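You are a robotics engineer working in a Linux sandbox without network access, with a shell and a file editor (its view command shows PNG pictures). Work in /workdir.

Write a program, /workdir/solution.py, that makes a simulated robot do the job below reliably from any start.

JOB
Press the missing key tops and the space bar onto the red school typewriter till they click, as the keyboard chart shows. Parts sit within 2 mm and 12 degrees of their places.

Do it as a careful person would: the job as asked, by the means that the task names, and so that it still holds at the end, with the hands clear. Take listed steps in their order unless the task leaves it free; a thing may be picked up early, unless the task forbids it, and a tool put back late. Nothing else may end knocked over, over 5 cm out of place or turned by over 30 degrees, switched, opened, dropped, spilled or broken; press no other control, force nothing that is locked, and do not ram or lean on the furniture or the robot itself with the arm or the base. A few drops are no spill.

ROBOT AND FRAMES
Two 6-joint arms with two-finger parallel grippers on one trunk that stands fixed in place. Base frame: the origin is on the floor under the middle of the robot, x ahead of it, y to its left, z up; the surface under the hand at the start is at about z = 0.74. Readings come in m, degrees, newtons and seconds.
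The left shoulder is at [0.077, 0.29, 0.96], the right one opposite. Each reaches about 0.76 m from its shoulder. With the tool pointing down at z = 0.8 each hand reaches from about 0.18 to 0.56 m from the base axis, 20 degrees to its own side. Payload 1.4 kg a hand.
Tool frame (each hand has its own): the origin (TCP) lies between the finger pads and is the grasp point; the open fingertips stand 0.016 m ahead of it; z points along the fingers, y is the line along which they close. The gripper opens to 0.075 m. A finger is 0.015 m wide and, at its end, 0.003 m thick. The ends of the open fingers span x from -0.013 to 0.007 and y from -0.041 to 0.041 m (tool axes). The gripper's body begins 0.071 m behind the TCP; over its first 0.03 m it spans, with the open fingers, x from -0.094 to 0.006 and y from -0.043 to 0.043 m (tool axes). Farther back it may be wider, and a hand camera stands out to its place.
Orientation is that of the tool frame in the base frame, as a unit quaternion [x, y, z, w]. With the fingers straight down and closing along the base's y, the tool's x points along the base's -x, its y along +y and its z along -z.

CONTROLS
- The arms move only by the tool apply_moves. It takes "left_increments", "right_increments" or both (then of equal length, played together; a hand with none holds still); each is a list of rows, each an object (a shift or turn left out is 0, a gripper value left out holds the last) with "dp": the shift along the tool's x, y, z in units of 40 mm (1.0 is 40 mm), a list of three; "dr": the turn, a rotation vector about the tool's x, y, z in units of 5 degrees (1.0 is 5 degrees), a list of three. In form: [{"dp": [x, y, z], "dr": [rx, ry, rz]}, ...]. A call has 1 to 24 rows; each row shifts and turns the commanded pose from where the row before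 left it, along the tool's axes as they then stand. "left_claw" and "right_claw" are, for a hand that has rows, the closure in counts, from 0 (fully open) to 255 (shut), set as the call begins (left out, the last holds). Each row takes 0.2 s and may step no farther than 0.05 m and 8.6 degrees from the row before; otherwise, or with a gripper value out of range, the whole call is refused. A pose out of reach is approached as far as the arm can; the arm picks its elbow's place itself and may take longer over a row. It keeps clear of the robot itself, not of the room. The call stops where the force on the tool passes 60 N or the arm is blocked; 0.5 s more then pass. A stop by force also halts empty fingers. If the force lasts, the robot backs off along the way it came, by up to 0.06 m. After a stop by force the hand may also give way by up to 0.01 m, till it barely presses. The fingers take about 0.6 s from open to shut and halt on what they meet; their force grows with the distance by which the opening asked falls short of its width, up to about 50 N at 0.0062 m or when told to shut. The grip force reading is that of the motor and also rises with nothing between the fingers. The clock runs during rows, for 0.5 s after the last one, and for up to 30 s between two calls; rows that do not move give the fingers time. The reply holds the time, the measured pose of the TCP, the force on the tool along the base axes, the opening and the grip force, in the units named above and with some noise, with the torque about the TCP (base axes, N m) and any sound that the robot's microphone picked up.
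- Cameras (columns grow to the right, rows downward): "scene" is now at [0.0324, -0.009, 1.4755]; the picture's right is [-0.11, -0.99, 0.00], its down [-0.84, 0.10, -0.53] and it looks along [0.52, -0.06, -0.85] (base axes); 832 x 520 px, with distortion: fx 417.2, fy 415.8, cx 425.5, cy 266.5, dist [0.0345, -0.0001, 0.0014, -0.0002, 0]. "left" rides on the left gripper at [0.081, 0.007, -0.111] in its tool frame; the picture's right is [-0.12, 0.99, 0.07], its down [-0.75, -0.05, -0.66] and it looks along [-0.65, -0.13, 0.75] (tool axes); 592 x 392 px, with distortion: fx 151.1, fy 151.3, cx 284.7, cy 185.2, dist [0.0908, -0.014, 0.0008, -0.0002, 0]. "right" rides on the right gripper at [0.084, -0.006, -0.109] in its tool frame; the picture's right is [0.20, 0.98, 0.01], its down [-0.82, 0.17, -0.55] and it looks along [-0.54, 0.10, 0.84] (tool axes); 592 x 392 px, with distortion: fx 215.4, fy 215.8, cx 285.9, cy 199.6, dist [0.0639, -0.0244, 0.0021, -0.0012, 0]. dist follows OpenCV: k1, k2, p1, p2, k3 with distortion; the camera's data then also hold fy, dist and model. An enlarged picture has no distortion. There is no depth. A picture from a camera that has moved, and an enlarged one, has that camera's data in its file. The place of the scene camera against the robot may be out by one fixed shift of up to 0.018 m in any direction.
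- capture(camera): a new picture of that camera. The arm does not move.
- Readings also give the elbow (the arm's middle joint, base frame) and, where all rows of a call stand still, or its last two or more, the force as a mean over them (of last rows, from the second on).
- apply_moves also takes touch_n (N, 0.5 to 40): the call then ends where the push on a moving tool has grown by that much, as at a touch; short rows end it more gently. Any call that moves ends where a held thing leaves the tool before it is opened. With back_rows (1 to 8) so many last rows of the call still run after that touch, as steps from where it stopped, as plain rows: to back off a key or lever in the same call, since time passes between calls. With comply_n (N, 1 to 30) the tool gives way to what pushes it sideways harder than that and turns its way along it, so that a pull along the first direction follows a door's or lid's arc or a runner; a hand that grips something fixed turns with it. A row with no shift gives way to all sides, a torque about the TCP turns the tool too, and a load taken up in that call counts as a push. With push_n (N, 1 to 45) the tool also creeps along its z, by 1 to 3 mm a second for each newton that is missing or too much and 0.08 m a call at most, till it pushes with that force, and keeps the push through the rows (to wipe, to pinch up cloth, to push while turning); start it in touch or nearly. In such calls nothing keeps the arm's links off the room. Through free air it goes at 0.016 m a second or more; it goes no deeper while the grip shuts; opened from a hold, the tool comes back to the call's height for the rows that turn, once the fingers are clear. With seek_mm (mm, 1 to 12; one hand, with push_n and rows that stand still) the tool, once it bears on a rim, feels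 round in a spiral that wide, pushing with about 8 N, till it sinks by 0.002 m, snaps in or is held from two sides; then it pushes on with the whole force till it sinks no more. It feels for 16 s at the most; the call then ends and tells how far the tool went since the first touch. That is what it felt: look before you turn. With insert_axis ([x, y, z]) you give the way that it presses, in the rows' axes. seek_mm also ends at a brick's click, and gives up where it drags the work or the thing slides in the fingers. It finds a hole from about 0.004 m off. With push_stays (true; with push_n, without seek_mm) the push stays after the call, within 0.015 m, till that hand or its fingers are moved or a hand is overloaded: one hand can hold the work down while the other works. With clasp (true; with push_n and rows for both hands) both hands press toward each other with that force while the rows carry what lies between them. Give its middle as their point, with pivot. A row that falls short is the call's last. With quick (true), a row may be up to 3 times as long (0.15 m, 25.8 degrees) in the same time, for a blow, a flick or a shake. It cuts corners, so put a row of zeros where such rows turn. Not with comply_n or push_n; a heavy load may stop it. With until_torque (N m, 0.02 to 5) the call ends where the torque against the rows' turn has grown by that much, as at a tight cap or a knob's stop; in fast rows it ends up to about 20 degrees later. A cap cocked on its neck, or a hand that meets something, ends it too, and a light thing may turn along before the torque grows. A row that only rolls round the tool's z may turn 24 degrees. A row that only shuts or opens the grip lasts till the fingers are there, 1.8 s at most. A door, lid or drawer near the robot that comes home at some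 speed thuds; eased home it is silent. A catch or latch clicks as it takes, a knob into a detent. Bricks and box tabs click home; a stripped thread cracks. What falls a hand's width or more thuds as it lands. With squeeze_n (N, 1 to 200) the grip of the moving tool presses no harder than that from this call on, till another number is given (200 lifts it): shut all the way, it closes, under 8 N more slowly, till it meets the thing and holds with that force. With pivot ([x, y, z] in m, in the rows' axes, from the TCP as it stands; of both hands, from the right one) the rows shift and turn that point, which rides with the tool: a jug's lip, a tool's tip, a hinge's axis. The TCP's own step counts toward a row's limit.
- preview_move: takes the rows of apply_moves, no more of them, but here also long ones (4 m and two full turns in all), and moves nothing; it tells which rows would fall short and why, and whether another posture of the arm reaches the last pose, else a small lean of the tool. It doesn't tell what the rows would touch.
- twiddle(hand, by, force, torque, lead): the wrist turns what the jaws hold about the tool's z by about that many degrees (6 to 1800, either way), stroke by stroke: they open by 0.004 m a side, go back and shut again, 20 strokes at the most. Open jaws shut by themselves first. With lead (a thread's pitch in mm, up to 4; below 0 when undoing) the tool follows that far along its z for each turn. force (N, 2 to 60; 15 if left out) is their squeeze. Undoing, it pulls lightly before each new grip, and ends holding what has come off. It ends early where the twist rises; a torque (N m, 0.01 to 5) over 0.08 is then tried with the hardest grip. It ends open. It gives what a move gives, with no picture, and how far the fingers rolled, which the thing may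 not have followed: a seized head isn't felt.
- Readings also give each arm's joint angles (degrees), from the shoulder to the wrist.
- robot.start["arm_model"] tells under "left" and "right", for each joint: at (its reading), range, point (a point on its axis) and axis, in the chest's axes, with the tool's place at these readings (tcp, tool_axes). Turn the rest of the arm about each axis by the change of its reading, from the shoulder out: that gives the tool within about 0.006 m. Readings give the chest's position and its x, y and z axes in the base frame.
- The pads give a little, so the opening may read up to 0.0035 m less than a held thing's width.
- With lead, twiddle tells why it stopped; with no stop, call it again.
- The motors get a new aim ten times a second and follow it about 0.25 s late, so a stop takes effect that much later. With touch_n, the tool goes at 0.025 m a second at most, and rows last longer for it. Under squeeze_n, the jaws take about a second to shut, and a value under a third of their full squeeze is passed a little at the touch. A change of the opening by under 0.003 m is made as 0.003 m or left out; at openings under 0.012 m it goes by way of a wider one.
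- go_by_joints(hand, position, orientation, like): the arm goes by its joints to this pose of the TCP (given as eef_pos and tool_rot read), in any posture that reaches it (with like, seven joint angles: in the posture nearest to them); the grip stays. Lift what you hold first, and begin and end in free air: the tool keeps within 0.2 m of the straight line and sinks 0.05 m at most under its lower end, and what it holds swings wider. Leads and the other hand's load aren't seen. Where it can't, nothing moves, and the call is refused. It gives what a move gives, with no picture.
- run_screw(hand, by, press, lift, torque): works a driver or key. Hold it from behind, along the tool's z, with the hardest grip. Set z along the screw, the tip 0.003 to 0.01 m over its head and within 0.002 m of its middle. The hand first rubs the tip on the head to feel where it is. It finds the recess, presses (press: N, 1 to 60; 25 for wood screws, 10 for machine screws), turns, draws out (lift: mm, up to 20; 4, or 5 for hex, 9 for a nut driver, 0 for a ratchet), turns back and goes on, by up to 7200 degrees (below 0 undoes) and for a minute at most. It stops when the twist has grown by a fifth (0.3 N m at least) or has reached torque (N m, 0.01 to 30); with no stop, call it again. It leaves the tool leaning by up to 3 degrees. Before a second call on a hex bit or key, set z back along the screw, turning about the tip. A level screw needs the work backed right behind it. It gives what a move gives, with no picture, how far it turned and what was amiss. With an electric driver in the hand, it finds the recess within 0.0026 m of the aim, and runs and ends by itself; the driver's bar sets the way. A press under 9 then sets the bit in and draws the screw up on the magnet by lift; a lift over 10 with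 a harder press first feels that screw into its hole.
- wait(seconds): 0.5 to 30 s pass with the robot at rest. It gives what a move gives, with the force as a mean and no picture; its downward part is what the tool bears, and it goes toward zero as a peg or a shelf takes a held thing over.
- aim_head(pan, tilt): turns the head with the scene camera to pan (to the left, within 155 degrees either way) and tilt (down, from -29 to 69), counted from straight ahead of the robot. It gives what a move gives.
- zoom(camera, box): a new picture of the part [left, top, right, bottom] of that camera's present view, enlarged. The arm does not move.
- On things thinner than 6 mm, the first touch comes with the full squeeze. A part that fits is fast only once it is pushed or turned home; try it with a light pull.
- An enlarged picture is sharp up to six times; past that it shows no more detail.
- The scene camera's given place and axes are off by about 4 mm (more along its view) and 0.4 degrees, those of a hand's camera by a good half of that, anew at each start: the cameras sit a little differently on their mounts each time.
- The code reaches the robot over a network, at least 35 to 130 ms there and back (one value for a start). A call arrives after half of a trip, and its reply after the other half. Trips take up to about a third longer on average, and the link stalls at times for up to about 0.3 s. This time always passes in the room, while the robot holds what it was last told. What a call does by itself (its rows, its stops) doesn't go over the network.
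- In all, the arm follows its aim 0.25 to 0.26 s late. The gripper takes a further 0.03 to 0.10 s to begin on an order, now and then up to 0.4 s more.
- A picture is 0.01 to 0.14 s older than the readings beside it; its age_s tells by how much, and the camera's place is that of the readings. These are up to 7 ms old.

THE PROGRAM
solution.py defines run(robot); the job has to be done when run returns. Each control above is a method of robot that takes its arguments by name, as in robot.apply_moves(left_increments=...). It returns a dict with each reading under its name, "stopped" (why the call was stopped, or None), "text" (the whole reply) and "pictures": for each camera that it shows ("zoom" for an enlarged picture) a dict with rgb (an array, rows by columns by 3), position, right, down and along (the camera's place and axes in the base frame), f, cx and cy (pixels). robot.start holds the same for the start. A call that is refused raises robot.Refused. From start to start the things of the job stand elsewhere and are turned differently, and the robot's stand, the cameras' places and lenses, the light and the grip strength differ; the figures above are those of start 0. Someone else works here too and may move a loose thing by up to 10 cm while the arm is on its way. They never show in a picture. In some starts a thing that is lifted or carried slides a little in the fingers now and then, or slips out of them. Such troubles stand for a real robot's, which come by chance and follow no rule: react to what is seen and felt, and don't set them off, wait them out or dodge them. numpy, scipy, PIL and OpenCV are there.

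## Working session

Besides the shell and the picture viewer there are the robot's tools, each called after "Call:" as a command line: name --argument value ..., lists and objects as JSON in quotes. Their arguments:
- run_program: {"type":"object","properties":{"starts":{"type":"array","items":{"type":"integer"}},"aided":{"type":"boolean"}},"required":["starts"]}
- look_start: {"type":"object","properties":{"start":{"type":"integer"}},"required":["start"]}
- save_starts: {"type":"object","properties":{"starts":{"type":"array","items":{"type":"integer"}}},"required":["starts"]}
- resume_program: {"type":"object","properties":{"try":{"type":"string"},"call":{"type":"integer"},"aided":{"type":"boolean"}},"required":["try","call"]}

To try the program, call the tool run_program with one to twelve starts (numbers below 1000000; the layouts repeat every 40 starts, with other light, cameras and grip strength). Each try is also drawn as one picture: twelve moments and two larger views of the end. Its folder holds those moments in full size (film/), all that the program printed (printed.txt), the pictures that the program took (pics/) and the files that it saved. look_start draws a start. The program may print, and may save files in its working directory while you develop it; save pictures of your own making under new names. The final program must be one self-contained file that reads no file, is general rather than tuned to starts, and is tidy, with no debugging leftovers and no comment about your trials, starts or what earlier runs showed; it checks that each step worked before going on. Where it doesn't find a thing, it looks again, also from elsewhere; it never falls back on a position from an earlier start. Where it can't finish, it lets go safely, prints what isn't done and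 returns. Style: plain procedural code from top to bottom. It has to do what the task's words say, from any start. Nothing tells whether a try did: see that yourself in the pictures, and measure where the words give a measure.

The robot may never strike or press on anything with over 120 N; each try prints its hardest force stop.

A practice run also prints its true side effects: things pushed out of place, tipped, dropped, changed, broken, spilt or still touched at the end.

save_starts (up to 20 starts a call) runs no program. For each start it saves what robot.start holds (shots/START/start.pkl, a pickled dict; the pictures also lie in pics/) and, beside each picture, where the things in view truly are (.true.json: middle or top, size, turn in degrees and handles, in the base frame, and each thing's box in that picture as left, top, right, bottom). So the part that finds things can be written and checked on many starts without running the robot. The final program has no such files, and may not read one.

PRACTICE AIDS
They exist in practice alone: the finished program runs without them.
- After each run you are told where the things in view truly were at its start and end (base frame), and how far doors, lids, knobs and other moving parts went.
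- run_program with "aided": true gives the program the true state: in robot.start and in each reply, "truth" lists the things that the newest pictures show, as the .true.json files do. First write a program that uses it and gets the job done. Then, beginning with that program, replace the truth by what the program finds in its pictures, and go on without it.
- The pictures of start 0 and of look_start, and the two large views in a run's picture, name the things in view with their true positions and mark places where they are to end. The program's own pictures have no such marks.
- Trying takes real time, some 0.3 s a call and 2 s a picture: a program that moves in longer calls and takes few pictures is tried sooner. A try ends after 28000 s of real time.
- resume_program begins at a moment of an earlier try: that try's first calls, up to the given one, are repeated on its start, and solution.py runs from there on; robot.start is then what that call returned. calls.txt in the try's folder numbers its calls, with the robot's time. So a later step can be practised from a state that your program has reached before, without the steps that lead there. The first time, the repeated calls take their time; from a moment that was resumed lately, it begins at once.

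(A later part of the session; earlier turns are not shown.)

```bash
cd /workdir; cat dev/p5.py
```

```text
# ---------------------------------------------------------------- picking and pressing

def above(job, hand, thing, place, grip, height):
    return rigid(frame_of(job, thing, hand) @ place) @ shift(z=height) @ grip


def deviation(job, hand, thing, place, grip):
    """The pose, relative to a place, of a part held with this grip."""
    return inv(rigid(frame_of(job, thing, hand) @ place)) @ tool_pose(job, hand) @ inv(grip)


def lift(job, hand, thing, height, stride=7, **options):
    move(job, hand, shift(*height * unit(frame_of(job, thing, hand)[:3, 2])) @ tool_pose(job, hand), stride, **options)


def approach(job, hand, thing, place, grip, height, width=None):
    """Travel to a height above a place on a thing, and look at it from there."""
    if hand not in thing.seen:
        overlook(job, hand, thing)
    for _ in range(4):
        travel(job, hand, above(job, hand, thing, place, grip, height), width)
        view = look(job, hand, thing, place[:3, 3])
        view and note(job, " approach", height, *job.info)  #D
        if view is None:
            overlook(job, hand, thing)
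        elif norm(deviation(job, hand, thing, place, grip)[:2, 3]) < 25:
            return view
    raise Setback("lost from sight")


def descend(job, hand, thing, place, grip, heights):
    """Come down on a place by stages, correcting the way wherever the thing's marks are in view, till something bears."""
    for height in heights:
        look(job, hand, thing, zoom=0.75)
        move(job, hand, above(job, hand, thing, place, grip, height), 5)
        if job.now["stopped"] or job.now[hand + "_force"][2] > 10:
            note(job, " blocked at", height, job.now[hand + "_force"])  #D
            return


def look_closely(job, hand, thing, place):
    view = look(job, hand, thing, place[:3, 3], NEAR)
    if view is None:
        raise Setback("lost from sight")
    return view


def align(job, hand, thing, place, grip, height, tolerance, width=None):
    """Correct by looking till a part held with this grip would be straight above a place.

    Each correction comes in from the same side, so that the joints' friction and play stay the same.
    """
    for attempt in range(8):
        goal = above(job, hand, thing, place, grip, height)
        aside = unit(np.cross([0, 0, 1], goal[:3, 3] - shoulder_of(hand)))
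        detour = shift(*2.5 * aside + [0, 0, 5]) @ goal
        follow(job, hand, line(tool_pose(job, hand), detour, 10) + [detour] + line(detour, goal, 3), width)
        view = look_closely(job, hand, thing, place)
        off = shift(z=-height) @ deviation(job, hand, thing, place, grip)
        note(job, " align", height, off[:3, 3], turn_of(off), *job.info, "m1 a%d" % attempt)  #D
        if (abs(np.append(off[:3, 3], turn_of(off))) < np.array(tolerance) * (1 + attempt / 8)).all():
            return view
        if off[2, 3] > 2 and job.now[hand + "_force"][2] > 9:
            note(job, " blocked", job.now[hand + "_force"])  #D
            break
    raise Setback("the hand could not be brought to its place")


def width_in(job, part, grip):
    return job.size * abs(grip[:2, 1]) @ part.size[:2]


def rise_of(pose, eye, offset):
    """How far a letter stands above a pose, from the offset by which it shows there."""
    eye = apply(inv(pose), eye)
    return eye[2] * (1 - norm(eye[:2]) / norm((eye - offset)[:2]))


def inspect(job, hand, part, view):
    """How far a key stands above its place. Glare may hide its letter, so look from three sides before giving it up."""
    for aside in (0, 30, -60):
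        if aside:
            move(job, hand, shift(z=12) @ tool_pose(job, hand) @ shift(y=aside))
            view = look_closely(job, hand, part.on, part.place)
        pose = frame_of(job, part.on, hand) @ part.place
        score, offset = match_glyph(view, pose, part.name, 4)
        note(job, " inspect #%d" % job.shots, score, offset, rise_of(pose, view.eye, offset))  #D
        if score > 0.7:
            face = rectify(view.rgb, view.matrix @ pose @ shift(*offset) @ shift(z=-3), 10, 12, 0.5)
            part.tint = np.median(chroma(face), axis=(0, 1))
            return rise_of(pose, view.eye, offset)
    part.on, part.place = None, pose
    raise Setback("it is no longer in its place")


def pick(job, hand, part, grip):
    """Take a part from where it sits. Returns the tool's pose in the part's frame."""
    thing, place, width = part.on, part.place, width_in(job, part, grip)
    spare = 7 if thing is job.keyboard else 11
    view = approach(job, hand, thing, place, grip, 35, width + spare)
    if part.name in GLYPHS:
        inspect(job, hand, part, view)
    align(job, hand, thing, place, grip, 9, (spare / 4.4, spare / 4.4, 3, 3, 3, 3))
    align(job, hand, thing, place, grip, 0, (0.8, 0.8, 0.6, 2, 2, 2))
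    play(job, hand, [{}] * 6, 0, squeeze_n=6)
    job.now["stopped"] and note(job, job.now["text"])  #D
    if abs(opening(job, hand) - width) > 1.2 or look(job, hand, thing, place[:3, 3], NEAR) is None:
        note(job, " opening", opening(job, hand))  #D
        play(job, hand, [{}] * 4, width + spare)
        raise Setback("the fingers did not close on it")
    part.on, part.clicked = hand, False
    held = inv(tool_pose(job, hand)) @ rigid(frame_of(job, thing, hand) @ place)
    note(job, " gripped", opening(job, hand), width, job.now[hand + "_grip_force"], held[:3, 3], turn_of(held @ grip), *job.info)  #D
    squared = turn(y=turn_of(held @ grip)[1]) @ inv(grip)
    squared[:3, 3] = held[:3, 3] * [1, 0, 1]
    lift(job, hand, thing, 35, 5, width=0, squeeze_n=12 if part.name in GLYPHS else 20)
    return inv(squared)


def check_hold(job, hand, part, grip):
    """The grip, corrected by how far the part has slid up or down in the fingers."""
    if part.name not in GLYPHS:
        return grip
    pose = tool_pose(job, hand) @ inv(grip) @ scaled(job.size)
    view = snap(job, hand, pose[:3, 3], 8)
    pickle.dump(dict(n=job.shots, held=pose, name=part.name), job.dump)  #D
    score, offset = match_glyph(view, pose, part.name, 9)
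    note(job, " held #%d" % job.shots, opening(job, hand), job.now[hand + "_grip_force"], score, offset)  #D
    if score < 0.55 or abs(offset @ grip[:3, 1]) > 1.5:
        return grip
    return shift(z=-rise_of(pose, view.eye, offset)) @ grip


def listen(job, part):
    """A snap tells that a part went home. After a pop, it and its neighbours have to be pressed again."""
    heard = " ".join(job.sounds)
    job.sounds.clear()
    if "pop" in heard:
        for other in parts_near(job, part.place, 70):
            other.clicked = other.pressed = False
    elif "snap" in heard and at_seat(job, part):
        part.clicked = True


def release(job, hand, part, thing, place):
    part.on, part.place = thing, place
    play(job, hand, [{}] * 4, opening(job, hand) + 4.5)
    note(job, " released", job.now[hand + "_force"], opening(job, hand))  #D
    lift(job, hand, thing, 22, 4)


def set_down(job, hand, part, grip, thing, place):
    """Lower a held part till its stem is in the socket, and let it go there.

    The camera cannot tell how the part has shifted along the line of sight, so that is where the hand feels for the stem.
    """
    tolerance = (0.7, 0.7, 1.2, 2, 2, 2) if part.name in GLYPHS else (0.7, 0.7, 1.2, 2, 0.7, 0.5)
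    aim, deep = (2.2, 3.2) if part.name in GLYPHS else (0.6, 2.3)
    job.sounds.clear()
    approach(job, hand, thing, place, grip, 45)
    grip = check_hold(job, hand, part, grip)
    align(job, hand, thing, place, grip, 16, (2.5, 2.5, 3, 3, 3, 3))
    sight = unit((grip @ job.mounts[hand])[:3, 3])
    for slide in (0, 0, 1.5, -1.5, 3, -3):
        align(job, hand, thing, place, shift(*slide * sight) @ grip, 8.5, tolerance)
        grip = check_hold(job, hand, part, grip)
        trial = shift(*slide * sight) @ grip
        for _ in range(2):
            move(job, hand, above(job, hand, thing, place, trial, aim), 2)
            look_closely(job, hand, thing, place)
            off = deviation(job, hand, thing, place, trial)
            note(job, " lower", slide, off[:3, 3], turn_of(off), job.now[hand + "_force"], *job.info)  #D
            if off[2, 3] < deep:
                release(job, hand, part, thing, place)
                listen(job, part)
                return
        lift(job, hand, thing, 9)
    raise Setback("its socket did not find the stem")


def push(job, hand, thing, force):
    down = -unit(frame_of(job, thing, hand)[:3, 2]) @ tool_pose(job, hand)[:3, :3]
    play(job, hand, [{}] * 8, push_n=force, insert_axis=down.tolist())


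def touch_middle(job, hand, part, tips):
    """Set the fingertips on a part's middle, for a press beside it would jam the part. Returns how high they stop."""
    drift = np.zeros(2)
    for attempt in range(4):
        align(job, hand, job.keyboard, part.seat, shift(*-drift) @ tips, 6, (1.1, 1.1, 3, 4, 4, 4))
        push(job, hand, job.keyboard, 8)
        seen = look(job, hand, job.keyboard, part.seat[:3, 3], NEAR)
        off = deviation(job, hand, job.keyboard, part.seat, tips)[:3, 3] * bool(seen)
        note(job, " touched", off, job.now[hand + "_force"], *job.info)  #D
        listen(job, part)
        if part.clicked or norm(off[:2]) < 1.5 + attempt / 3:
            return off[2]
        drift += np.clip(0.6 * off[:2], -1, 1)
        lift(job, hand, job.keyboard, 14)
    raise Setback("the fingertips could not be set on its middle")


def press_home(job, hand, part, tips):
    """Press a part that sits on its stem with the shut fingertips, harder and harder, till it clicks."""
    keyboard, lettered = job.keyboard, part.name in GLYPHS
    view = approach(job, hand, keyboard, part.seat, tips, 22, width=0)
    if lettered:
        part.clicked = inspect(job, hand, part, view) < (0.8 if part.clicked else 0.4)
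    if not part.clicked:
        height = touch_middle(job, hand, part, tips)
        for force in (20, 30, 40, 45):
            if part.clicked or abs(height) > 3.5:
                break
            push(job, hand, keyboard, force)
            listen(job, part)
            note(job, " pushed", deviation(job, hand, keyboard, part.seat, tips)[:3, 3], job.now[hand + "_force"], force)  #D
        lift(job, hand, keyboard, 12 + force, 10)
        listen(job, part)
        if abs(height) > 3.5:
            part.on, part.place = (keyboard, part.seat @ shift(z=height)) if height > 0 else (None, tool_pose(job, hand))
            raise Setback("it does not sit on its stem")
        move(job, hand, above(job, hand, keyboard, part.seat, tips, 22))
        if lettered:
            part.clicked = inspect(job, hand, part, look_closely(job, hand, keyboard, part.seat)) < (0.8 if part.clicked else 0.4)
    note(job, " SEATED", part.name.split()[-1], part.clicked)  #D
    part.pressed = part.clicked
    if not part.pressed:
        raise Setback("it did not click")
```

```bash
cd /workdir; cat dev/p9.py; cat dev/p4.py
```

```text
# ---------------------------------------------------------------- the job

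def begin(robot):
    """A part is on a thing, at a place in its frame; or in a hand; or on nothing, near a place in the base frame."""
    parts = [SimpleNamespace(name=name, rank=rank, size=PART_SIZES.get(name, KEY_SIZE), tint=chroma(colour_of(name)),
                             seat=seat, on=None, place=None, hand=None, clicked=False, pressed=False,
                             tries=0, searches=0, failed=[], trouble="it was not found")
             for rank, (name, seat) in enumerate(places_in(MISSING_ROWS))]
    job = SimpleNamespace(robot=robot, now=robot.start, parts=parts, keyboard=None, racks=[], size=0.97,
                          mounts={}, ratios={}, working=None, sounds=[])
    job.log = open("log.txt", "w"); job.dump = open("dump.pkl", "wb"); job.shots = 0  #D
    for hand in HANDS:
        picture = robot.start["pictures"][hand]
        eye = shift(*1000 * np.array(picture["position"]))
        axes = np.transpose([picture["right"], picture["down"], picture["along"]])
        eye[:3, :3] = Rotation.from_matrix(axes).as_matrix()
        job.mounts[hand] = inv(tool_pose(job, hand)) @ eye
    return job


def attempt(job, step, *arguments):
    """Run a step. If it doesn't work out, raise the hands off the work and return what went wrong."""
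    try:
        step(job, *arguments)
        return None
    except (Setback, job.robot.Refused) as setback:
        note(job, "SETBACK", setback)  #D
        for hand in HANDS:
            if tool_pose(job, hand)[2, 3] < 870:
                with suppress(Setback):
                    move(job, hand, shift(z=35) @ tool_pose(job, hand), 5)
        return str(setback)


DROPS = {1: 0.5, 3: 0.95, 5: 0.4, 7: 0.15, 8: 0.6, 11: 1.0, 14: 0.8, 16: 0.3} if 0 else {}  #D
def drop(job, hold, part, grip, share):  #D
    way = plan_way(job, hold.hand, tool_pose(job, hold.hand), above(job, hold.hand, *hold.target, grip, 30), 12)  #D
    way = [pose for a, b in zip(way, way[1:]) if not np.allclose(a, b) for pose in line(a, b, 45)]  #D
    follow(job, hold.hand, way[:max(1, int(share * len(way)))])  #D
    part.on, part.place = None, tool_pose(job, hold.hand)  #D
    play(job, hold.hand, [{}] * 4, 30)  #D
    raise Setback("practice drop")  #D
def advance(job, part, plan=None):
    """Carry a part as planned, or else on toward its seat, or press it home if it is there."""
    if part.on in [None, *HANDS]:
        recover(job, part)
        return
    if part.name == "space bar" and np.any(plan_pull(job, 9)):
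        slide_rack(job, part.on, plan_pull(job, 9))
    source = part.on, part.place
    hold = plan or (plan_press(job, part) if at_seat(job, part) else plan_carry(job, part))
    note(job, "PRESS" if at_seat(job, part) else "PART", part.name, hold.hand, hold.room, yaw_of(hold.grip) - 90, np.degrees(np.arcsin(-hold.grip[2, 0])), hold.target[1][:2, 3], time.process_time())  #D
    if hold.room < 3 and part.on is not job.keyboard and job.parts[0].pressed and norm(part.on.slid) > 15:
        slide_rack(job, part.on, -part.on.slid)
    if hold.room < 3:
        raise Setback("it is out of reach")
    make_room(job, hold.hand)
    part.hand = hold.hand
    part.failed.append(hold)
    if hold.hand not in job.keyboard.seen:
        overlook(job, hold.hand, job.keyboard)
    elif at_seat(job, part):
        press_home(job, hold.hand, part, hold.grip)
    elif hold.target[0] is job.keyboard and any(other is not part for other in parts_near(job, hold.target[1], 5)):
        raise Setback("its stem is taken")
    else:
        grip = pick(job, hold.hand, part, hold.grip)
        if not job.keyboard.slid.any() and abs(job.keyboard.level[1, 3]) < 300 and DROPS.get(part.rank) and hold.target[0] is job.keyboard: drop(job, hold, part, grip, DROPS.pop(part.rank))  #D
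        for target in [hold.target] * 2 + [source] * 3 * (part.name not in GLYPHS):
            if part.on == hold.hand:
                part.trouble = attempt(job, set_down, hold.hand, part, grip, *target) or part.trouble
        if part.on is not hold.target[0]:
            return
    part.failed.pop()


def errand(job, part):
    """A carry that a key needs before its turn, or None.

    It leaves its peg if that is wanted as a handle. It changes racks, by way of a stem, if no stem to change hands on
    will be left at its turn.
    """
    if part.name not in GLYPHS or part.on is None or at_seat(job, part):
        return None
    bar_waits = np.any(plan_pull(job, 9))
    pegs = [] if bar_waits else bare_pegs(job, job.racks)
    if part.on is job.keyboard:
        plan = carry_via(job, part, pegs)
    elif any(not at_seat(job, other) for other in parts_on(job, job.keyboard)):
        return None
    elif (bar_waits and part.on is job.parts[0].on and np.allclose(part.place[:3, 3], PEGS[7])
          or plan_carry(job, part).room < 10 and any(direct_carry(job, part, peg).room > 14 for peg in pegs)):
        plan = carry_via(job, part, lone_stems(job, [other for other in job.parts[-9:] if other is not part]))
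    else:
        return None
    return plan if plan.room > 9 else None


def fit_parts(job, tries):
    """Fill each row from the right: between two fitted keys the fingers would have no room to let go."""
    while job.parts[0].on not in list(HANDS):
        if sum(part.pressed for part in job.parts) >= LIMIT: break  #D
        waiting = [part for part in job.parts if part.place is not None and not part.pressed and part.tries < tries]
        strays = [part for part in waiting if part.on in [None, *HANDS]]
        waiting = [part for part in waiting if part.on not in [None, *HANDS]]
        strays = sorted((part for part in strays if part.name in GLYPHS), key=lambda part: part.on is None)
        if strays:
            part, plan = strays[0], None
        elif waiting and not any(part.on in list(HANDS) for part in job.parts):
            errands = ((part, errand(job, part)) for part in waiting[1:] if waiting[0].on is not job.keyboard)
            part, plan = next((entry for entry in errands if entry[1]), (waiting[0], None))
        else:
            return
        part.tries += 1
        part.trouble = attempt(job, advance, part, plan) or part.trouble


def run(robot):
    cv2.setNumThreads(1)
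    job = begin(robot)
    for _ in range(3):
        trouble = attempt(job, survey) or attempt(job, calibrate_both)
        if not trouble:
            break
    if not trouble:
        slide_typewriter(job)
        fit_parts(job, 14)
        for rack, _ in product(job.racks, range(3)):
            if norm(rack.slid) > 35:
                attempt(job, slide_rack, rack, -rack.slid)
    for hand in HANDS:
        attempt(job, park, hand)
    for part in job.parts:
        if not part.pressed:
            if LIMIT < 19: print(trouble); break  #D
            print(f"Not fitted: {part.name} ({trouble or part.trouble})")
# ---------------------------------------------------------------- choosing hands and grips

def grip_pose(quarter, lean, depth=5.3, ahead=None):
    """The tool in the frame of a part that it holds by the top, across its width or, at quarter +-90, its depth."""
    ahead = np.interp(lean, (0, 25), (-5, -2)) if ahead is None else ahead
    return turn(z=90 + quarter) @ shift(ahead, 0, -depth) @ attitude(0, lean) @ shift(*-np.array(FINGERTIP))


def blindness(part, quarter):
    """The cost of a hand that points along the keyboard from its end, and so hides most of it from the camera."""
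    return max(part.seat[0, 3] * np.sin(np.radians(quarter)) - 40, 0) / 4


def grips_for(part):
    """(cost, grip). From the front the hand has to lean, for its fingers to clear the row of keys behind."""
    grips = [(8 + abs(lean - 10) / 3 + blindness(part, quarter), grip_pose(quarter, lean))
             for quarter in (90, -90) for lean in range(0, 36, 5)]
    if part.name == "space bar":
        return grips + [(cost + 18, shift(-32 * grip[1, 1]) @ grip) for cost, grip in grips]
    return grips + [(abs(lean - 28) * 0.8, grip_pose(0, lean)) for lean in range(24, 41, 4)]


def presses_for(part):
    """(cost, pose of the shut fingers). The wrist is soft: at a lean far from 13, a press shoves the typewriter away."""
    stances = [(quarter, lean, 0.6) for quarter in (60, -60, 90, -90) for lean in range(5, 41, 4)]
    stances += [(0, lean, -1.1) for lean in range(24 if part.name in GLYPHS else 8, 41, 4)]
    return [((lean - 13) ** 2 / 12 + 12 * (quarter != 0) + abs(quarter) / 30 + blindness(part, quarter),
             grip_pose(quarter, lean, 0, ahead)) for quarter, lean, ahead in stances]


def ease(job, hand, thing, place, grips, height=30):
    """How much room the arm has to work at a place, and so high above it, with a grip or an array of them."""
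    poses = rigid(frame_of(job, thing, hand) @ place) @ grips
    gap = clearance(job, hand, poses)
    margins = [reach_margin(hand, poses), reach_margin(hand, shift(z=height) @ poses), 8 + 3 * gap]
    if thing is not job.keyboard:
        margins.append(22 + gap / 2)
    return np.minimum(np.min(margins, axis=0), 35)


def best_hold(job, part, options, source, targets):
    """The hand and the grip, of (cost, grip) options, that best reach source and a target, each (thing, place)."""
    costs, grips = (np.array(column) for column in zip(*options))
    holds = []
    for hand, target in product(HANDS, targets):
        room = np.minimum(ease(job, hand, *source, grips), ease(job, hand, *target, grips))
        merit = room + 2 * np.minimum(room, 14) - costs + 3 * (hand == job.working)
        for failed in part.failed:
            merit -= 10 * (hand == failed.hand) * (norm((grips - failed.grip)[:, :3, :3], axis=(1, 2)) < 0.3)
        best = (merit - 1000 * (room < 3)).argmax()
        holds.append(SimpleNamespace(room=room[best], merit=merit[best], hand=hand, grip=grips[best], target=target))
    return max(holds, key=lambda hold: (hold.room >= 3, hold.merit))


def plan_press(job, part):
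    return best_hold(job, part, presses_for(part), (job.keyboard, part.seat), [(job.keyboard, part.seat)])


def seats_of(job, part):
    return [(job.keyboard, part.seat @ turn(z=yaw)) for yaw in ((0, 180) if part.name == "space bar" else (0,))]


def at_seat(job, part):
    return part.on is job.keyboard and norm(part.place[:3, 3] - part.seat[:3, 3]) < 1


def parts_near(job, place, span):
    """The parts on the keyboard that sit on a stem, or within a span of it in its row."""
    return [part for part in parts_on(job, job.keyboard) if norm((part.place - place)[:2, 3] * (1, 3)) < span]


def direct_carry(job, part, source):
    return best_hold(job, part, grips_for(part), source, seats_of(job, part))


def lone_stems(job, parts):
    """The seats of these parts that are bare, with room for the fingers on both sides."""
    return [(job.keyboard, part.seat) for part in parts
            if part.name in list("ZXCVBNSDFGHJK") and not parts_near(job, part.seat, 25)]


def bare_pegs(job, racks):
    return [(rack, shift(*peg)) for rack in racks for peg in PEGS
            if all(norm(part.place[:2, 3] - peg[:2]) > 25 for part in parts_on(job, rack))]


def carry_via(job, part, stops):
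    """The best carry to a stop, (thing, place), from which the part can later go on to its seat."""
    plans = [SimpleNamespace(room=-np.inf, merit=-np.inf)]
    for stop in stops:
        first = best_hold(job, part, grips_for(part), (part.on, part.place), [stop])
        second = direct_carry(job, part, stop)
        first.room, first.merit = min(first.room, second.room), min(first.merit, second.merit) - 8
        plans.append(first)
    return max(plans, key=lambda plan: plan.merit)


def plan_carry(job, part):
    """Straight to the part's seat if one hand can do that, else to a later key's stem, for the other hand to go on."""
    plan = direct_carry(job, part, (part.on, part.place))
    if part.name in GLYPHS and plan.room < (3 if part.on is job.keyboard else 12):
        return max(plan, carry_via(job, part, lone_stems(job, job.parts[part.rank + 1:])), key=lambda plan: plan.merit)
    return plan
```

```bash
cd /workdir; cat dev/p1.py; cat dev/p3.py
```

```text
# ---------------------------------------------------------------- measuring in pictures

def chroma(rgb):
    rgb = np.float32(rgb)
    return rgb @ np.float32([[1, 0.5], [-1, 0.5], [0, -1]]) / (rgb.sum(axis=-1, keepdims=True) + 30)


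def colour_of(name):
    return next((colour for legends, colour in COLOURS.items() if name in legends), IVORY)


def make_view(picture, eye):
    """Prepare a picture taken from the camera pose eye. White glare does not show in its colour layer."""
    rgb = picture["rgb"].astype(np.float32)
    red, green, blue = cv2.split(rgb)
    lens = np.array([[picture["f"], 0, picture["cx"]], [0, picture["f"], picture["cy"]], [0, 0, 1]])
    colour = cv2.max(cv2.max(red, green), blue) - 0.9 * cv2.min(cv2.min(red, green), blue)
    return SimpleNamespace(eye=eye[:3, 3], matrix=lens @ inv(eye)[:3], focal=picture["f"], rgb=rgb,
                           grey=green, colour=colour, warmth=(red - blue) / (red + blue + 10))


def inside(view, pixels):
    rows, columns = view.grey.shape
    return ((pixels > 0) & (pixels < [columns - 1, rows - 1])).all(axis=-1)


def rectify(layer, matrix, columns, rows, step):
    """Resample the plane z = 0 of a frame, so many steps to either side of its origin."""
    grid = np.array([[step, 0, -columns * step], [0, step, -rows * step], [0, 0, 1]])
    return cv2.warpPerspective(layer, matrix[:, [0, 1, 3]] @ grid, (2 * columns + 1, 2 * rows + 1),
                               flags=cv2.INTER_LINEAR | cv2.WARP_INVERSE_MAP, borderMode=cv2.BORDER_REPLICATE)


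@lru_cache(maxsize=None)
def template(letters, field, step, size=1.0):
    """Draw letters, given as (glyph, x), dark on a light field."""
    fine = 7
    shape = 2 * np.round(np.array(field) / step).astype(int) + 1
    sheet = np.full(shape[::-1] * fine, 255, np.uint8)
    for glyph, x in letters:
        rings = [np.array([corner.split(",") for corner in ring.split()], float) for ring in GLYPHS[glyph].split("|")]
        rings = [(ring * size / 10 + [x, 0]) * fine / step + (shape * fine - 1) / 2 for ring in rings]
        cv2.fillPoly(sheet, [np.round(ring).astype(np.int32) for ring in rings], 0)
    sheet = cv2.resize(sheet.astype(np.float32), None, fx=1 / fine, fy=1 / fine, interpolation=cv2.INTER_AREA)
    return cv2.GaussianBlur(sheet, (0, 0), 0.6)


def match_glyph(view, pose, glyph, radius):
    """Seek a glyph near its expected pose. Returns the correlation and its offset in its own plane."""
    step = 0.5 if radius > 5 else 0.25
    field = GLYPH_FIELDS.get(glyph, (4.6, 4.6))
    matrix, spare = view.matrix @ pose, int(radius / step)
    best = 0.0, np.zeros(3)
    if matrix[2, 3] < 20:
        return best
    around = project(matrix, np.dstack([*np.mgrid[-4:5, -4:5][::-1] * step, np.zeros((9, 9))]))
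    blur = np.exp(-((around - around[4, 4]) ** 2).sum(axis=2) / 1.3)
    wanted = cv2.filter2D(template(((glyph, 0),), field, step), -1, blur / blur.sum(), borderType=cv2.BORDER_REPLICATE)
    for layer in (view.grey, view.colour):
        patch = rectify(layer, matrix, wanted.shape[1] // 2 + spare, wanted.shape[0] // 2 + spare, step)
        scores = cv2.matchTemplate(patch - patch.mean(), wanted, cv2.TM_CCOEFF_NORMED)
        _, score, _, (x, y) = cv2.minMaxLoc(scores)
        if score > best[0] + 0.03 and 0 < x < 2 * spare and 0 < y < 2 * spare:
            fractions = [(a - c) / min(2 * (a - 2 * b + c), -1e-9)
                         for a, b, c in (scores[y, x - 1:x + 2], scores[y - 1:y + 2, x])]
            offset = np.append((np.array([x, y]) + fractions - spare) * step, 0)
            corners = offset + [(u * field[0], v * field[1], 0) for u, v in product((-1, 1), repeat=2)]
            if inside(view, project(matrix, corners)).all():
                best = score, offset
    return best


def glyph_clues(view, pose, marks, radius):
    """A clue is a point of a model, the pixel where it shows, and the directions in which that counts."""
    clues = []
    for glyph, place in marks:
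        score, offset = match_glyph(view, pose @ place, glyph, radius)
        if score > 0.72:
            clues.append((place[:3, 3], project(view.matrix @ pose @ place, offset), np.eye(2)))
    return clues


def outline_clues(view, pose, corners, layer, contrast, radius, spacing):
    """Clues along the silhouette of a convex body, which is brighter in the layer than what is round it."""
    matrix = view.matrix @ pose
    pixels = project(matrix, corners)
    hull = cv2.convexHull(pixels.astype(np.float32), returnPoints=False).ravel()
    smooth = cv2.GaussianBlur(layer, (0, 0), 1.2)
    clues = []
    for a, b in zip(hull, np.roll(hull, -1)):
        count = int(round(norm(corners[b] - corners[a]) / spacing))
        if count == 0 or min(apply(matrix, corners[[a, b]])[:, 2]) < 5:
            continue
        along = unit(pixels[b] - pixels[a])
        outward = np.array([along[1], -along[0]])
        for share in (np.arange(count) + 0.5) / count:
            point = corners[a] + share * (corners[b] - corners[a])
            span = int(min(radius * view.focal / apply(matrix, point)[2], 60)) + 3
            line = project(matrix, point) + np.outer(np.arange(-span, span + 1), outward)
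            line = line[inside(view, line)]
            if len(line) < span + 4:
                continue
            band = (line + np.outer([-2, 0, 2], along)[:, None]).astype(np.float32)
            profile = cv2.remap(smooth, band, None, cv2.INTER_LINEAR, borderMode=cv2.BORDER_REPLICATE).mean(axis=0)
            fall = profile[:-4] - profile[4:]
            k = int(fall.argmax())
            if fall[k] > contrast and 0 < k < len(fall) - 1:
                fraction = (fall[k - 1] - fall[k + 1]) / min(2 * (fall[k - 1] - 2 * fall[k] + fall[k + 1]), -1e-9)
                clues.append((point, line[k + 2] + fraction * outward, 0.5 * np.outer(outward, outward)))
    return clues


def fit_pose(view, pose, clues, centre, tolerances, leeway=(30, 30, 30, 6, 6, 6)):
    """Fit a pose to clues, of which some are false.

    Returns the pose, which clues agree with it, and how uncertain the model's point centre remains.
    """
    if not clues:
        return pose, np.zeros(0, bool), np.inf
    points, pixels, senses = (np.array(column) for column in zip(*clues))
    prior = np.diag((0.3 / np.array(leeway)) ** 2)
    total = np.zeros(6)
    for tolerance in np.repeat(tolerances, 3):
        matrix = view.matrix @ pose
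        shown = project(matrix, points)
        errors = (senses @ (shown - pixels)[..., None])[..., 0]
        slopes = senses @ (matrix[:2, :3] - shown[..., None] * matrix[2, :3]) / apply(matrix, points)[:, 2:, None]
        slopes = np.concatenate([slopes, np.radians(np.cross((points - centre)[:, None], slopes))], axis=2)
        weights = 1 / (1 + (norm(errors, axis=1) / tolerance) ** 2) ** 2
        normal = np.einsum("n,nij,nik->jk", weights, slopes, slopes) + prior * tolerance ** 2
        change = -np.linalg.solve(normal, np.einsum("n,nij,ni->j", weights, slopes, errors)
                                  + prior @ total * tolerance ** 2)
        total += change
        pose = pose @ shift(*(centre + change[:3])) @ turn(*change[3:]) @ shift(*-centre)
    return pose, weights > 0.25, 0.15 * np.sqrt(np.trace(inv(normal)[:3, :3]))


def board_corners(back):
    return np.array(list(product((-BOARD_SIDE, BOARD_SIDE), (BOARD_FRONT, back), (BOARD_TOP, BOARD_BOTTOM))))


def locate(view, pose, marks, centre, radii, back=None, back_hidden=False):
    """Refine the pose of the keyboard, or of a rack whose board ends at back. None if it isn't there."""
    expected = apply(pose, centre)
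    for radius in radii:
        clues = glyph_clues(view, pose, marks, radius)
        glyphs = len(clues)
        if back:
            edges = outline_clues(view, pose, board_corners(back), view.warmth, 0.1, radius, 7)
            clues += [clue for clue in edges
                      if (clue[0][2] > BOARD_TOP - 1 or radii is WIDE) and (clue[0][1] < 60 or not back_hidden)]
        pose, agree, doubt = fit_pose(view, pose, clues, centre, np.geomspace(1.5 * radius, max(0.7, radius / 8), 4))
    locate.info = (int(agree[:glyphs].sum()), glyphs, int(agree[glyphs:].sum()), len(agree) - glyphs, round(float(doubt), 2))  #D
    letters, edges = agree[:glyphs].sum(), agree[glyphs:].sum()
    surprise = norm(apply(pose, centre) - expected)
    enough = letters + edges / 5 >= (5 if surprise < 6 else 7) and (letters >= 3 or surprise < min(radii[0], 25))
    return pose if enough and agree.mean() > 0.55 and doubt < 1.5 and pose[2, 2] > 0.95 * norm(pose[:3, 2]) else None


def spot(view, layer, wanted, plane, step, extent):
    """Search a level plane for a pattern that is turned any way. Returns the best correlation and its pose."""
    count = int(extent / step)
    layer = cv2.GaussianBlur(layer, (0, 0), 0.4 * step * view.focal / norm(plane[:3, 3] - view.eye))
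    found = []
    for yaw in np.arange(0, 360, 250 / wanted.shape[1]):
        patch = rectify(layer, view.matrix @ plane @ turn(z=yaw), count, count, step)
        patch[::2, ::2] += layer.std() / 4
        _, score, _, corner = cv2.minMaxLoc(cv2.matchTemplate(patch, wanted, cv2.TM_CCOEFF_NORMED))
        x, y = (np.array(corner) + np.array(wanted.shape[1::-1]) // 2 - count) * step
        found.append((score, plane @ turn(z=yaw) @ shift(x, y)))
    return max(found, key=lambda item: item[0])


def spot_keyboard(view, aim, size):
    """A first guess of the keyboard's pose, from the colours of its two full rows and the housing behind them."""
    middle, step = np.array([-4, -53, 58]), 3
    sheet = np.full((17, 61, 3), RED)
    for legends, x, pitch, y, _ in FITTED_ROWS[:2]:
        for i, name in enumerate(legends[:10]):
            column, row = np.round(([x + pitch * i, y] - middle[:2]) / step).astype(int) + [30, 8]
            sheet[max(row - 3, 0):row + 4, max(column - 3, 0):] = colour_of(name)
    score, pose = spot(view, chroma(view.rgb), chroma(sheet), shift(*aim[:2], 800) @ scaled(size), step, 270)
    spot.score = score  #D
    return pose @ shift(*-middle) if score > 0.62 else None


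def spot_rack(view, aim, size):
    """A first guess of a rack's pose, from its label."""
    wanted = template(tuple(LABEL), (31, 4.5), 1.0, LABEL_SIZE)
    score, pose = spot(view, view.grey, wanted, shift(*aim[:2], 752) @ scaled(size), 1.0, 170)
    spot.score = score  #D
    return pose @ shift(0, -LABEL_Y, -LABEL_Z) if score > 0.58 else None


def places_in(rows):
    return [(name, shift(x + pitch * i, y, z)) for names, x, pitch, y, z in rows for i, name in enumerate(names)]


def label_marks():
    return [(glyph, shift(x, LABEL_Y, LABEL_Z) @ scaled(LABEL_SIZE)) for glyph, x in LABEL]


# ---------------------------------------------------------------- finding the things

def note(job, *words):  #D
    job.log.write("%6.1f %s\n" % (job.now["clock"], " ".join(str(np.round(w, 2)) if isinstance(w, (float, np.ndarray)) else str(w) for w in words))); job.log.flush()  #D
def snap(job, hand, point, sharpness):
    """An enlarged picture of a point, with so many pixels to the millimetre there."""
    lens = job.robot.start["pictures"][hand]
    eye = tool_pose(job, hand) @ job.mounts[hand]
    x, y, depth = apply(inv(eye), point)
    depth = max(depth, 40)
    whole = np.array(lens["rgb"].shape[1::-1])
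    half = whole / 2 / np.clip(sharpness * depth / lens["f"], 1.1, 6)
    middle = np.clip(np.array([x, y]) / depth * lens["f"] + [lens["cx"], lens["cy"]], half, whole - half)
    box = np.round([*(middle - half), *(middle + half)]).astype(int).tolist()
    reply = job.robot.zoom(camera=hand, box=box)
    job.sounds.append(str(reply.get("heard") or ""))
    job.shots += 1; job.truth = reply.get("truth"); pickle.dump(dict(n=job.shots, hand=hand, eye=eye, tool=tool_pose(job, hand), size=job.size, truth=job.truth), job.dump); job.dump.flush()  #D
    reply.get("heard") and note(job, "  ! heard", reply["heard"])  #D
    return make_view(reply["pictures"]["zoom"], eye)


def frame_of(job, thing, hand):
    """The pose of a thing, scaled to its size. Each arm reads its own pose a little off, so each has its own."""
    return thing.seen.get(hand, thing.level) @ scaled(job.size)


def remember(thing, hand, pose):
    pose = rigid(pose)
    if hand in thing.seen and norm(pose[:3, 3] - thing.seen[hand][:3, 3]) > 25:
        thing.seen.clear()
    thing.seen[hand] = pose
    thing.level = shift(*apply(pose, thing.middle)) @ turn(z=yaw_of(pose)) @ shift(*-thing.middle)


def parts_on(job, thing):
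    return [part for part in job.parts if part.on is thing]


def locate_thing(job, view, thing, pose, centre, searches):
    parts = parts_on(job, thing)
    marks = thing.marks + [(part.name, part.place) for part in parts if part.name in GLYPHS]
    hidden = thing.unread or any(part.name == "space bar" for part in parts)
    for radii in searches:
        found = locate(view, pose, marks, centre, radii, thing.back, hidden)
        if found is not None:
            return found
    return None


def look(job, hand, thing, centre=None, radii=FAR, zoom=1.0):
    """Measure a thing's pose anew, most exactly at the point centre of it. Returns the view, or None."""
    centre = thing.middle if centre is None else centre
    pose = frame_of(job, thing, hand)
    view = snap(job, hand, apply(pose, 0.6 * centre + 0.4 * thing.middle), zoom * thing.sharpness)
    pose = locate_thing(job, view, thing, pose, centre, (NEAR, FAR) if radii is NEAR else (FAR, WIDE))
    pickle.dump(dict(n=job.shots, prior=frame_of(job, thing, hand), pose=pose, centre=centre, back=thing.back, parts=[(p.name, p.place) for p in parts_on(job, thing)]), job.dump)  #D
    job.info = ("#%d" % job.shots, locate.info, None if pose is None else (apply(inv(frame_of(job, thing, hand)) @ pose, centre) - centre).round(1).tolist())  #D
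    if pose is None:
        note(job, "  LOST", *job.info)  #D
        return None
    remember(thing, hand, pose)
    return view


def new_thing(**traits):
    return SimpleNamespace(seen={}, level=None, slid=np.zeros(3), failed=[], **traits)


def new_keyboard():
    return new_thing(spot=spot_keyboard, marks=places_in(FITTED_ROWS), middle=np.array([5.0, -65.0, 57.0]),
                     back=None, unread=False, sharpness=3.0)


def new_rack():
    return new_thing(spot=spot_rack, marks=label_marks(), middle=np.array([0.0, -10.0, -8.0]),
                     back=BOARD_BACKS[0], unread=True, sharpness=2.1)


def recognise(job, hand, view, aim, thing):
    """Search a view round the point aim for a thing, and confirm it by a closer look."""
    pose = thing.spot(view, aim, job.size)
    note(job, "spot #%d" % job.shots, thing.spot.__name__, spot.score)  #D
    if pose is not None:
        view = snap(job, hand, apply(pose, thing.middle), 0.75 * thing.sharpness)
        pose = locate_thing(job, view, thing, pose, thing.middle, (FAR, WIDE))
    if pose is not None:
        remember(thing, hand, pose)
        note(job, "found #%d" % job.shots, locate.info, thing.level[:3, 3], yaw_of(thing.level))  #D
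    return pose is not None


def overlook(job, hand, thing):
    """Look at a thing from well above, where the fingers hide nothing of it; if need be from several places."""
    middle = apply(frame_of(job, thing, hand), thing.middle)
    bearing = bearing_of(middle - shoulder_of(hand))
    swing, lean, farther = np.mgrid[-45:46:15, 0:60:5, 0:121:20].reshape(3, -1)
    poses = shift(*middle) @ attitude(bearing + swing, lean) @ [shift(20 - 1.2 * way, 0, -200 - way) for way in farther]
    facing = np.cos(np.radians(bearing + swing - yaw_of(thing.level) - 90))
    steepness = bearing_of((inv(thing.level) @ poses @ job.mounts[hand])[:, 1:3, 3] - thing.middle[1:])
    reach = reach_margin(hand, poses)
    room = np.minimum(reach, 30) + 5 * np.minimum(reach, 10) + np.minimum(clearance(job, hand, poses), 60)
    _, down, depth = carried(inv(poses @ job.mounts[hand]), middle[None])[:, 0].T
    lens = job.robot.start["pictures"][hand]
    in_picture = np.minimum(lens["cy"] + lens["f"] * down / depth, 40)
    merit = room + 5 * facing - abs(lean - 20) / 5 - farther / 6 + 6 * np.minimum(steepness, 65) + 2 * in_picture
    make_room(job, hand)
    for _ in range(3):
        pose = poses[merit.argmax()]
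        travel(job, hand, pose)
        views = (look(job, hand, thing, thing.middle + (aside, 0, 0), zoom=0.75) for aside in (0, 70, -70))
        view = next(filter(None, views), None)
        if view is None and recognise(job, hand, snap(job, hand, middle, 1.2), middle, thing):
            view = look(job, hand, thing, zoom=0.75)
        if view:
            note(job, " overlook", hand, *job.info)  #D
            return view
        merit += np.minimum(norm((poses - pose)[:, :3, 3], axis=1), 90)
    raise Setback("lost from sight")


def read_rack(job, hand, rack, sights):
    """Read which part sits on which peg, and which way round. Glare may hide a letter in one of the sights."""
    keys = [part for part in job.parts if part.name in GLYPHS and (part.on is None or part.on is rack)]
    keys.sort(key=lambda part: HANDS[hand] * part.seat[0, 3])
    scores = np.max([[[[match_glyph(view, pose @ shift(*peg) @ turn(z=yaw), part.name, 4)[0] - yaw / 3000 - i / 1e4
                        for yaw in (0, 180)] for peg in PEGS] for i, part in enumerate(keys)]
                     for view, pose in sights], axis=0)
    for part in keys:
        part.on = None
    for i, k in zip(*linear_sum_assignment(-np.maximum(scores.max(axis=2), 0.7))):
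        if scores[i, k].max() > 0.78:
            keys[i].on, keys[i].place = rack, shift(*PEGS[k]) @ turn(z=180 * scores[i, k].argmax())
        scores[i, k].max() < 0.88 and note(job, "  peg", k, keys[i].name, scores[i, k])  #D
    rack.unread = False


def find_bar(job, hand, rack, view):
    """The rack that holds the space bar has the longer board."""
    edges = outline_clues(view, frame_of(job, rack, hand), board_corners(BOARD_BACKS[1]), view.warmth, 0.1, 1.5, 4)
    note(job, "  bar", sum(78 < clue[0][1] for clue in edges))  #D
    if sum(clue[0][1] > 78 for clue in edges) >= 4:
        rack.back = BOARD_BACKS[1]
        job.parts[0].on, job.parts[0].place = rack, shift(*BAR_PEGS)


def survey(job):
    """Look over the table from above, from more and more places, till the keyboard and both racks are found."""
    outlooks = [(320, 260, 985, -10, 2), (420, 150, 985, -25, 12), (300, 400, 985, 25, 5),
                (600, 130, 1020, -18, 40), (520, 80, 985, -25, 20), (200, 470, 985, 60, 0)]
    for (x, y, z, heading, lean), hand in product(outlooks, HANDS):
        side = HANDS[hand]
        if job.keyboard and len(job.racks) == 2:
            return
        if job.keyboard and (x > 450 or norm(job.keyboard.level[:2, 3] - (x, side * y)) > 750):
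            continue
        make_room(job, hand)
        travel(job, hand, shift(x, side * y, z) @ attitude(side * heading, lean), width=0)
        for ahead, aside in ((10, 40), (170, 50), (170, -200), (310, -170), (20, -190), (-80, 30), (0, 190)):
            aim = apply(shift(x, side * y, 770) @ turn(z=side * heading), (ahead, side * aside, 0))
            wants_rack = len(job.racks) < 2 and all(norm(rack.level[:3, 3] - aim) > 320 for rack in job.racks)
            wants_keyboard = job.keyboard is None and (abs(aim[1]) < 200 or x != outlooks[0][0])
            if not (wants_rack or wants_keyboard):
                continue
            view = snap(job, hand, aim, 1.7)
            keyboard, rack = new_keyboard(), new_rack()
            if wants_keyboard and recognise(job, hand, view, aim, keyboard):
                job.keyboard = keyboard
            if wants_rack and recognise(job, hand, view, aim, rack):
                if all(norm(rack.level[:3, 3] - other.level[:3, 3]) > 140 for other in job.racks):
                    job.racks.append(rack)
            if job.keyboard and len(job.racks) == 2:
                return
    raise Setback("the typewriter and its two racks were not all found")


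def calibrate(job, hand):
    """Learn where the fingertips are as the camera sees things: sight them, then touch a rack's board with them."""
    rack = max(job.racks, key=lambda rack: HANDS[hand] * rack.level[1, 3])
    stances = product([np.array([x, y, BOARD_TOP]) for y in (15, -25) for x in (-23.8, 23.8)],
                      [attitude(90, lean) @ shift(*-np.array(FINGERTIP)) for lean in (15, 25, 8, 35)])
    lane, tips = max(stances, key=lambda stance: ease(job, hand, rack, shift(*stance[0]), stance[1], 75))
    sights = [(overlook(job, hand, rack), frame_of(job, rack, hand))]
    find_bar(job, hand, rack, sights[0][0])
    face = shift(*FINGERTIP) @ turn(y=90) @ turn(z=-90)
    matches = []
    for height in (75, 40, 12):
        read_rack(job, hand, rack, sights)
        sights.append((approach(job, hand, rack, shift(*lane), tips, height, width=0), frame_of(job, rack, hand)))
        pose = tool_pose(job, hand) @ face
        matches.append(match_glyph(snap(job, hand, pose[:3, 3], 8), pose, "fingertips", 12))
        note(job, "sight #%d" % job.shots, *matches[-1])  #D
    score, offset = max(matches, key=lambda match: match[0])
    if score < 0.8:
        raise Setback("the fingertips were not seen")
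    ray, offset = unit(FINGERTIP - job.mounts[hand][:3, 3]), face[:3, :3] @ offset
    job.mounts[hand] = shift(*ray * (ray @ offset) - offset) @ job.mounts[hand]
    ray, lowest = apply(inv(job.mounts[hand]), FINGERTIP), np.inf
    for _ in range(6):
        push(job, hand, rack, 6)
        look_closely(job, hand, rack, shift(*lane))
        camera = inv(frame_of(job, rack, hand)) @ tool_pose(job, hand) @ job.mounts[hand]
        sunk, lowest = lowest - apply(camera, ray)[2], apply(camera, ray)[2]
        note(job, "touch", lowest - BOARD_TOP, job.now[hand + "_force"], *job.info)  #D
        if sunk < 0.7:
            break
    ratio = (camera[2, 3] - BOARD_TOP) / (camera[2, 3] - lowest)
    note(job, "ratio", "%.4f" % ratio, "gives %.4f" % (job.size / ratio))  #D
    job.mounts[hand] = job.mounts[hand] @ shift(*ray * (1 - ratio))
    move(job, hand, shift(z=60) @ tool_pose(job, hand), 20)
    return ratio


def calibrate_both(job):
    """What both cameras misjudge alike is the size of the things."""
    for hand in HANDS:
        if hand not in job.ratios:
            job.ratios[hand] = calibrate(job, hand)
    ratio = np.mean(list(job.ratios.values()))
    job.size /= ratio
    for hand, mount in job.mounts.items():
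        job.mounts[hand] = mount @ shift(*apply(inv(mount), FINGERTIP) * (1 - 1 / ratio))
    note(job, "size %.4f" % job.size)  #D
```

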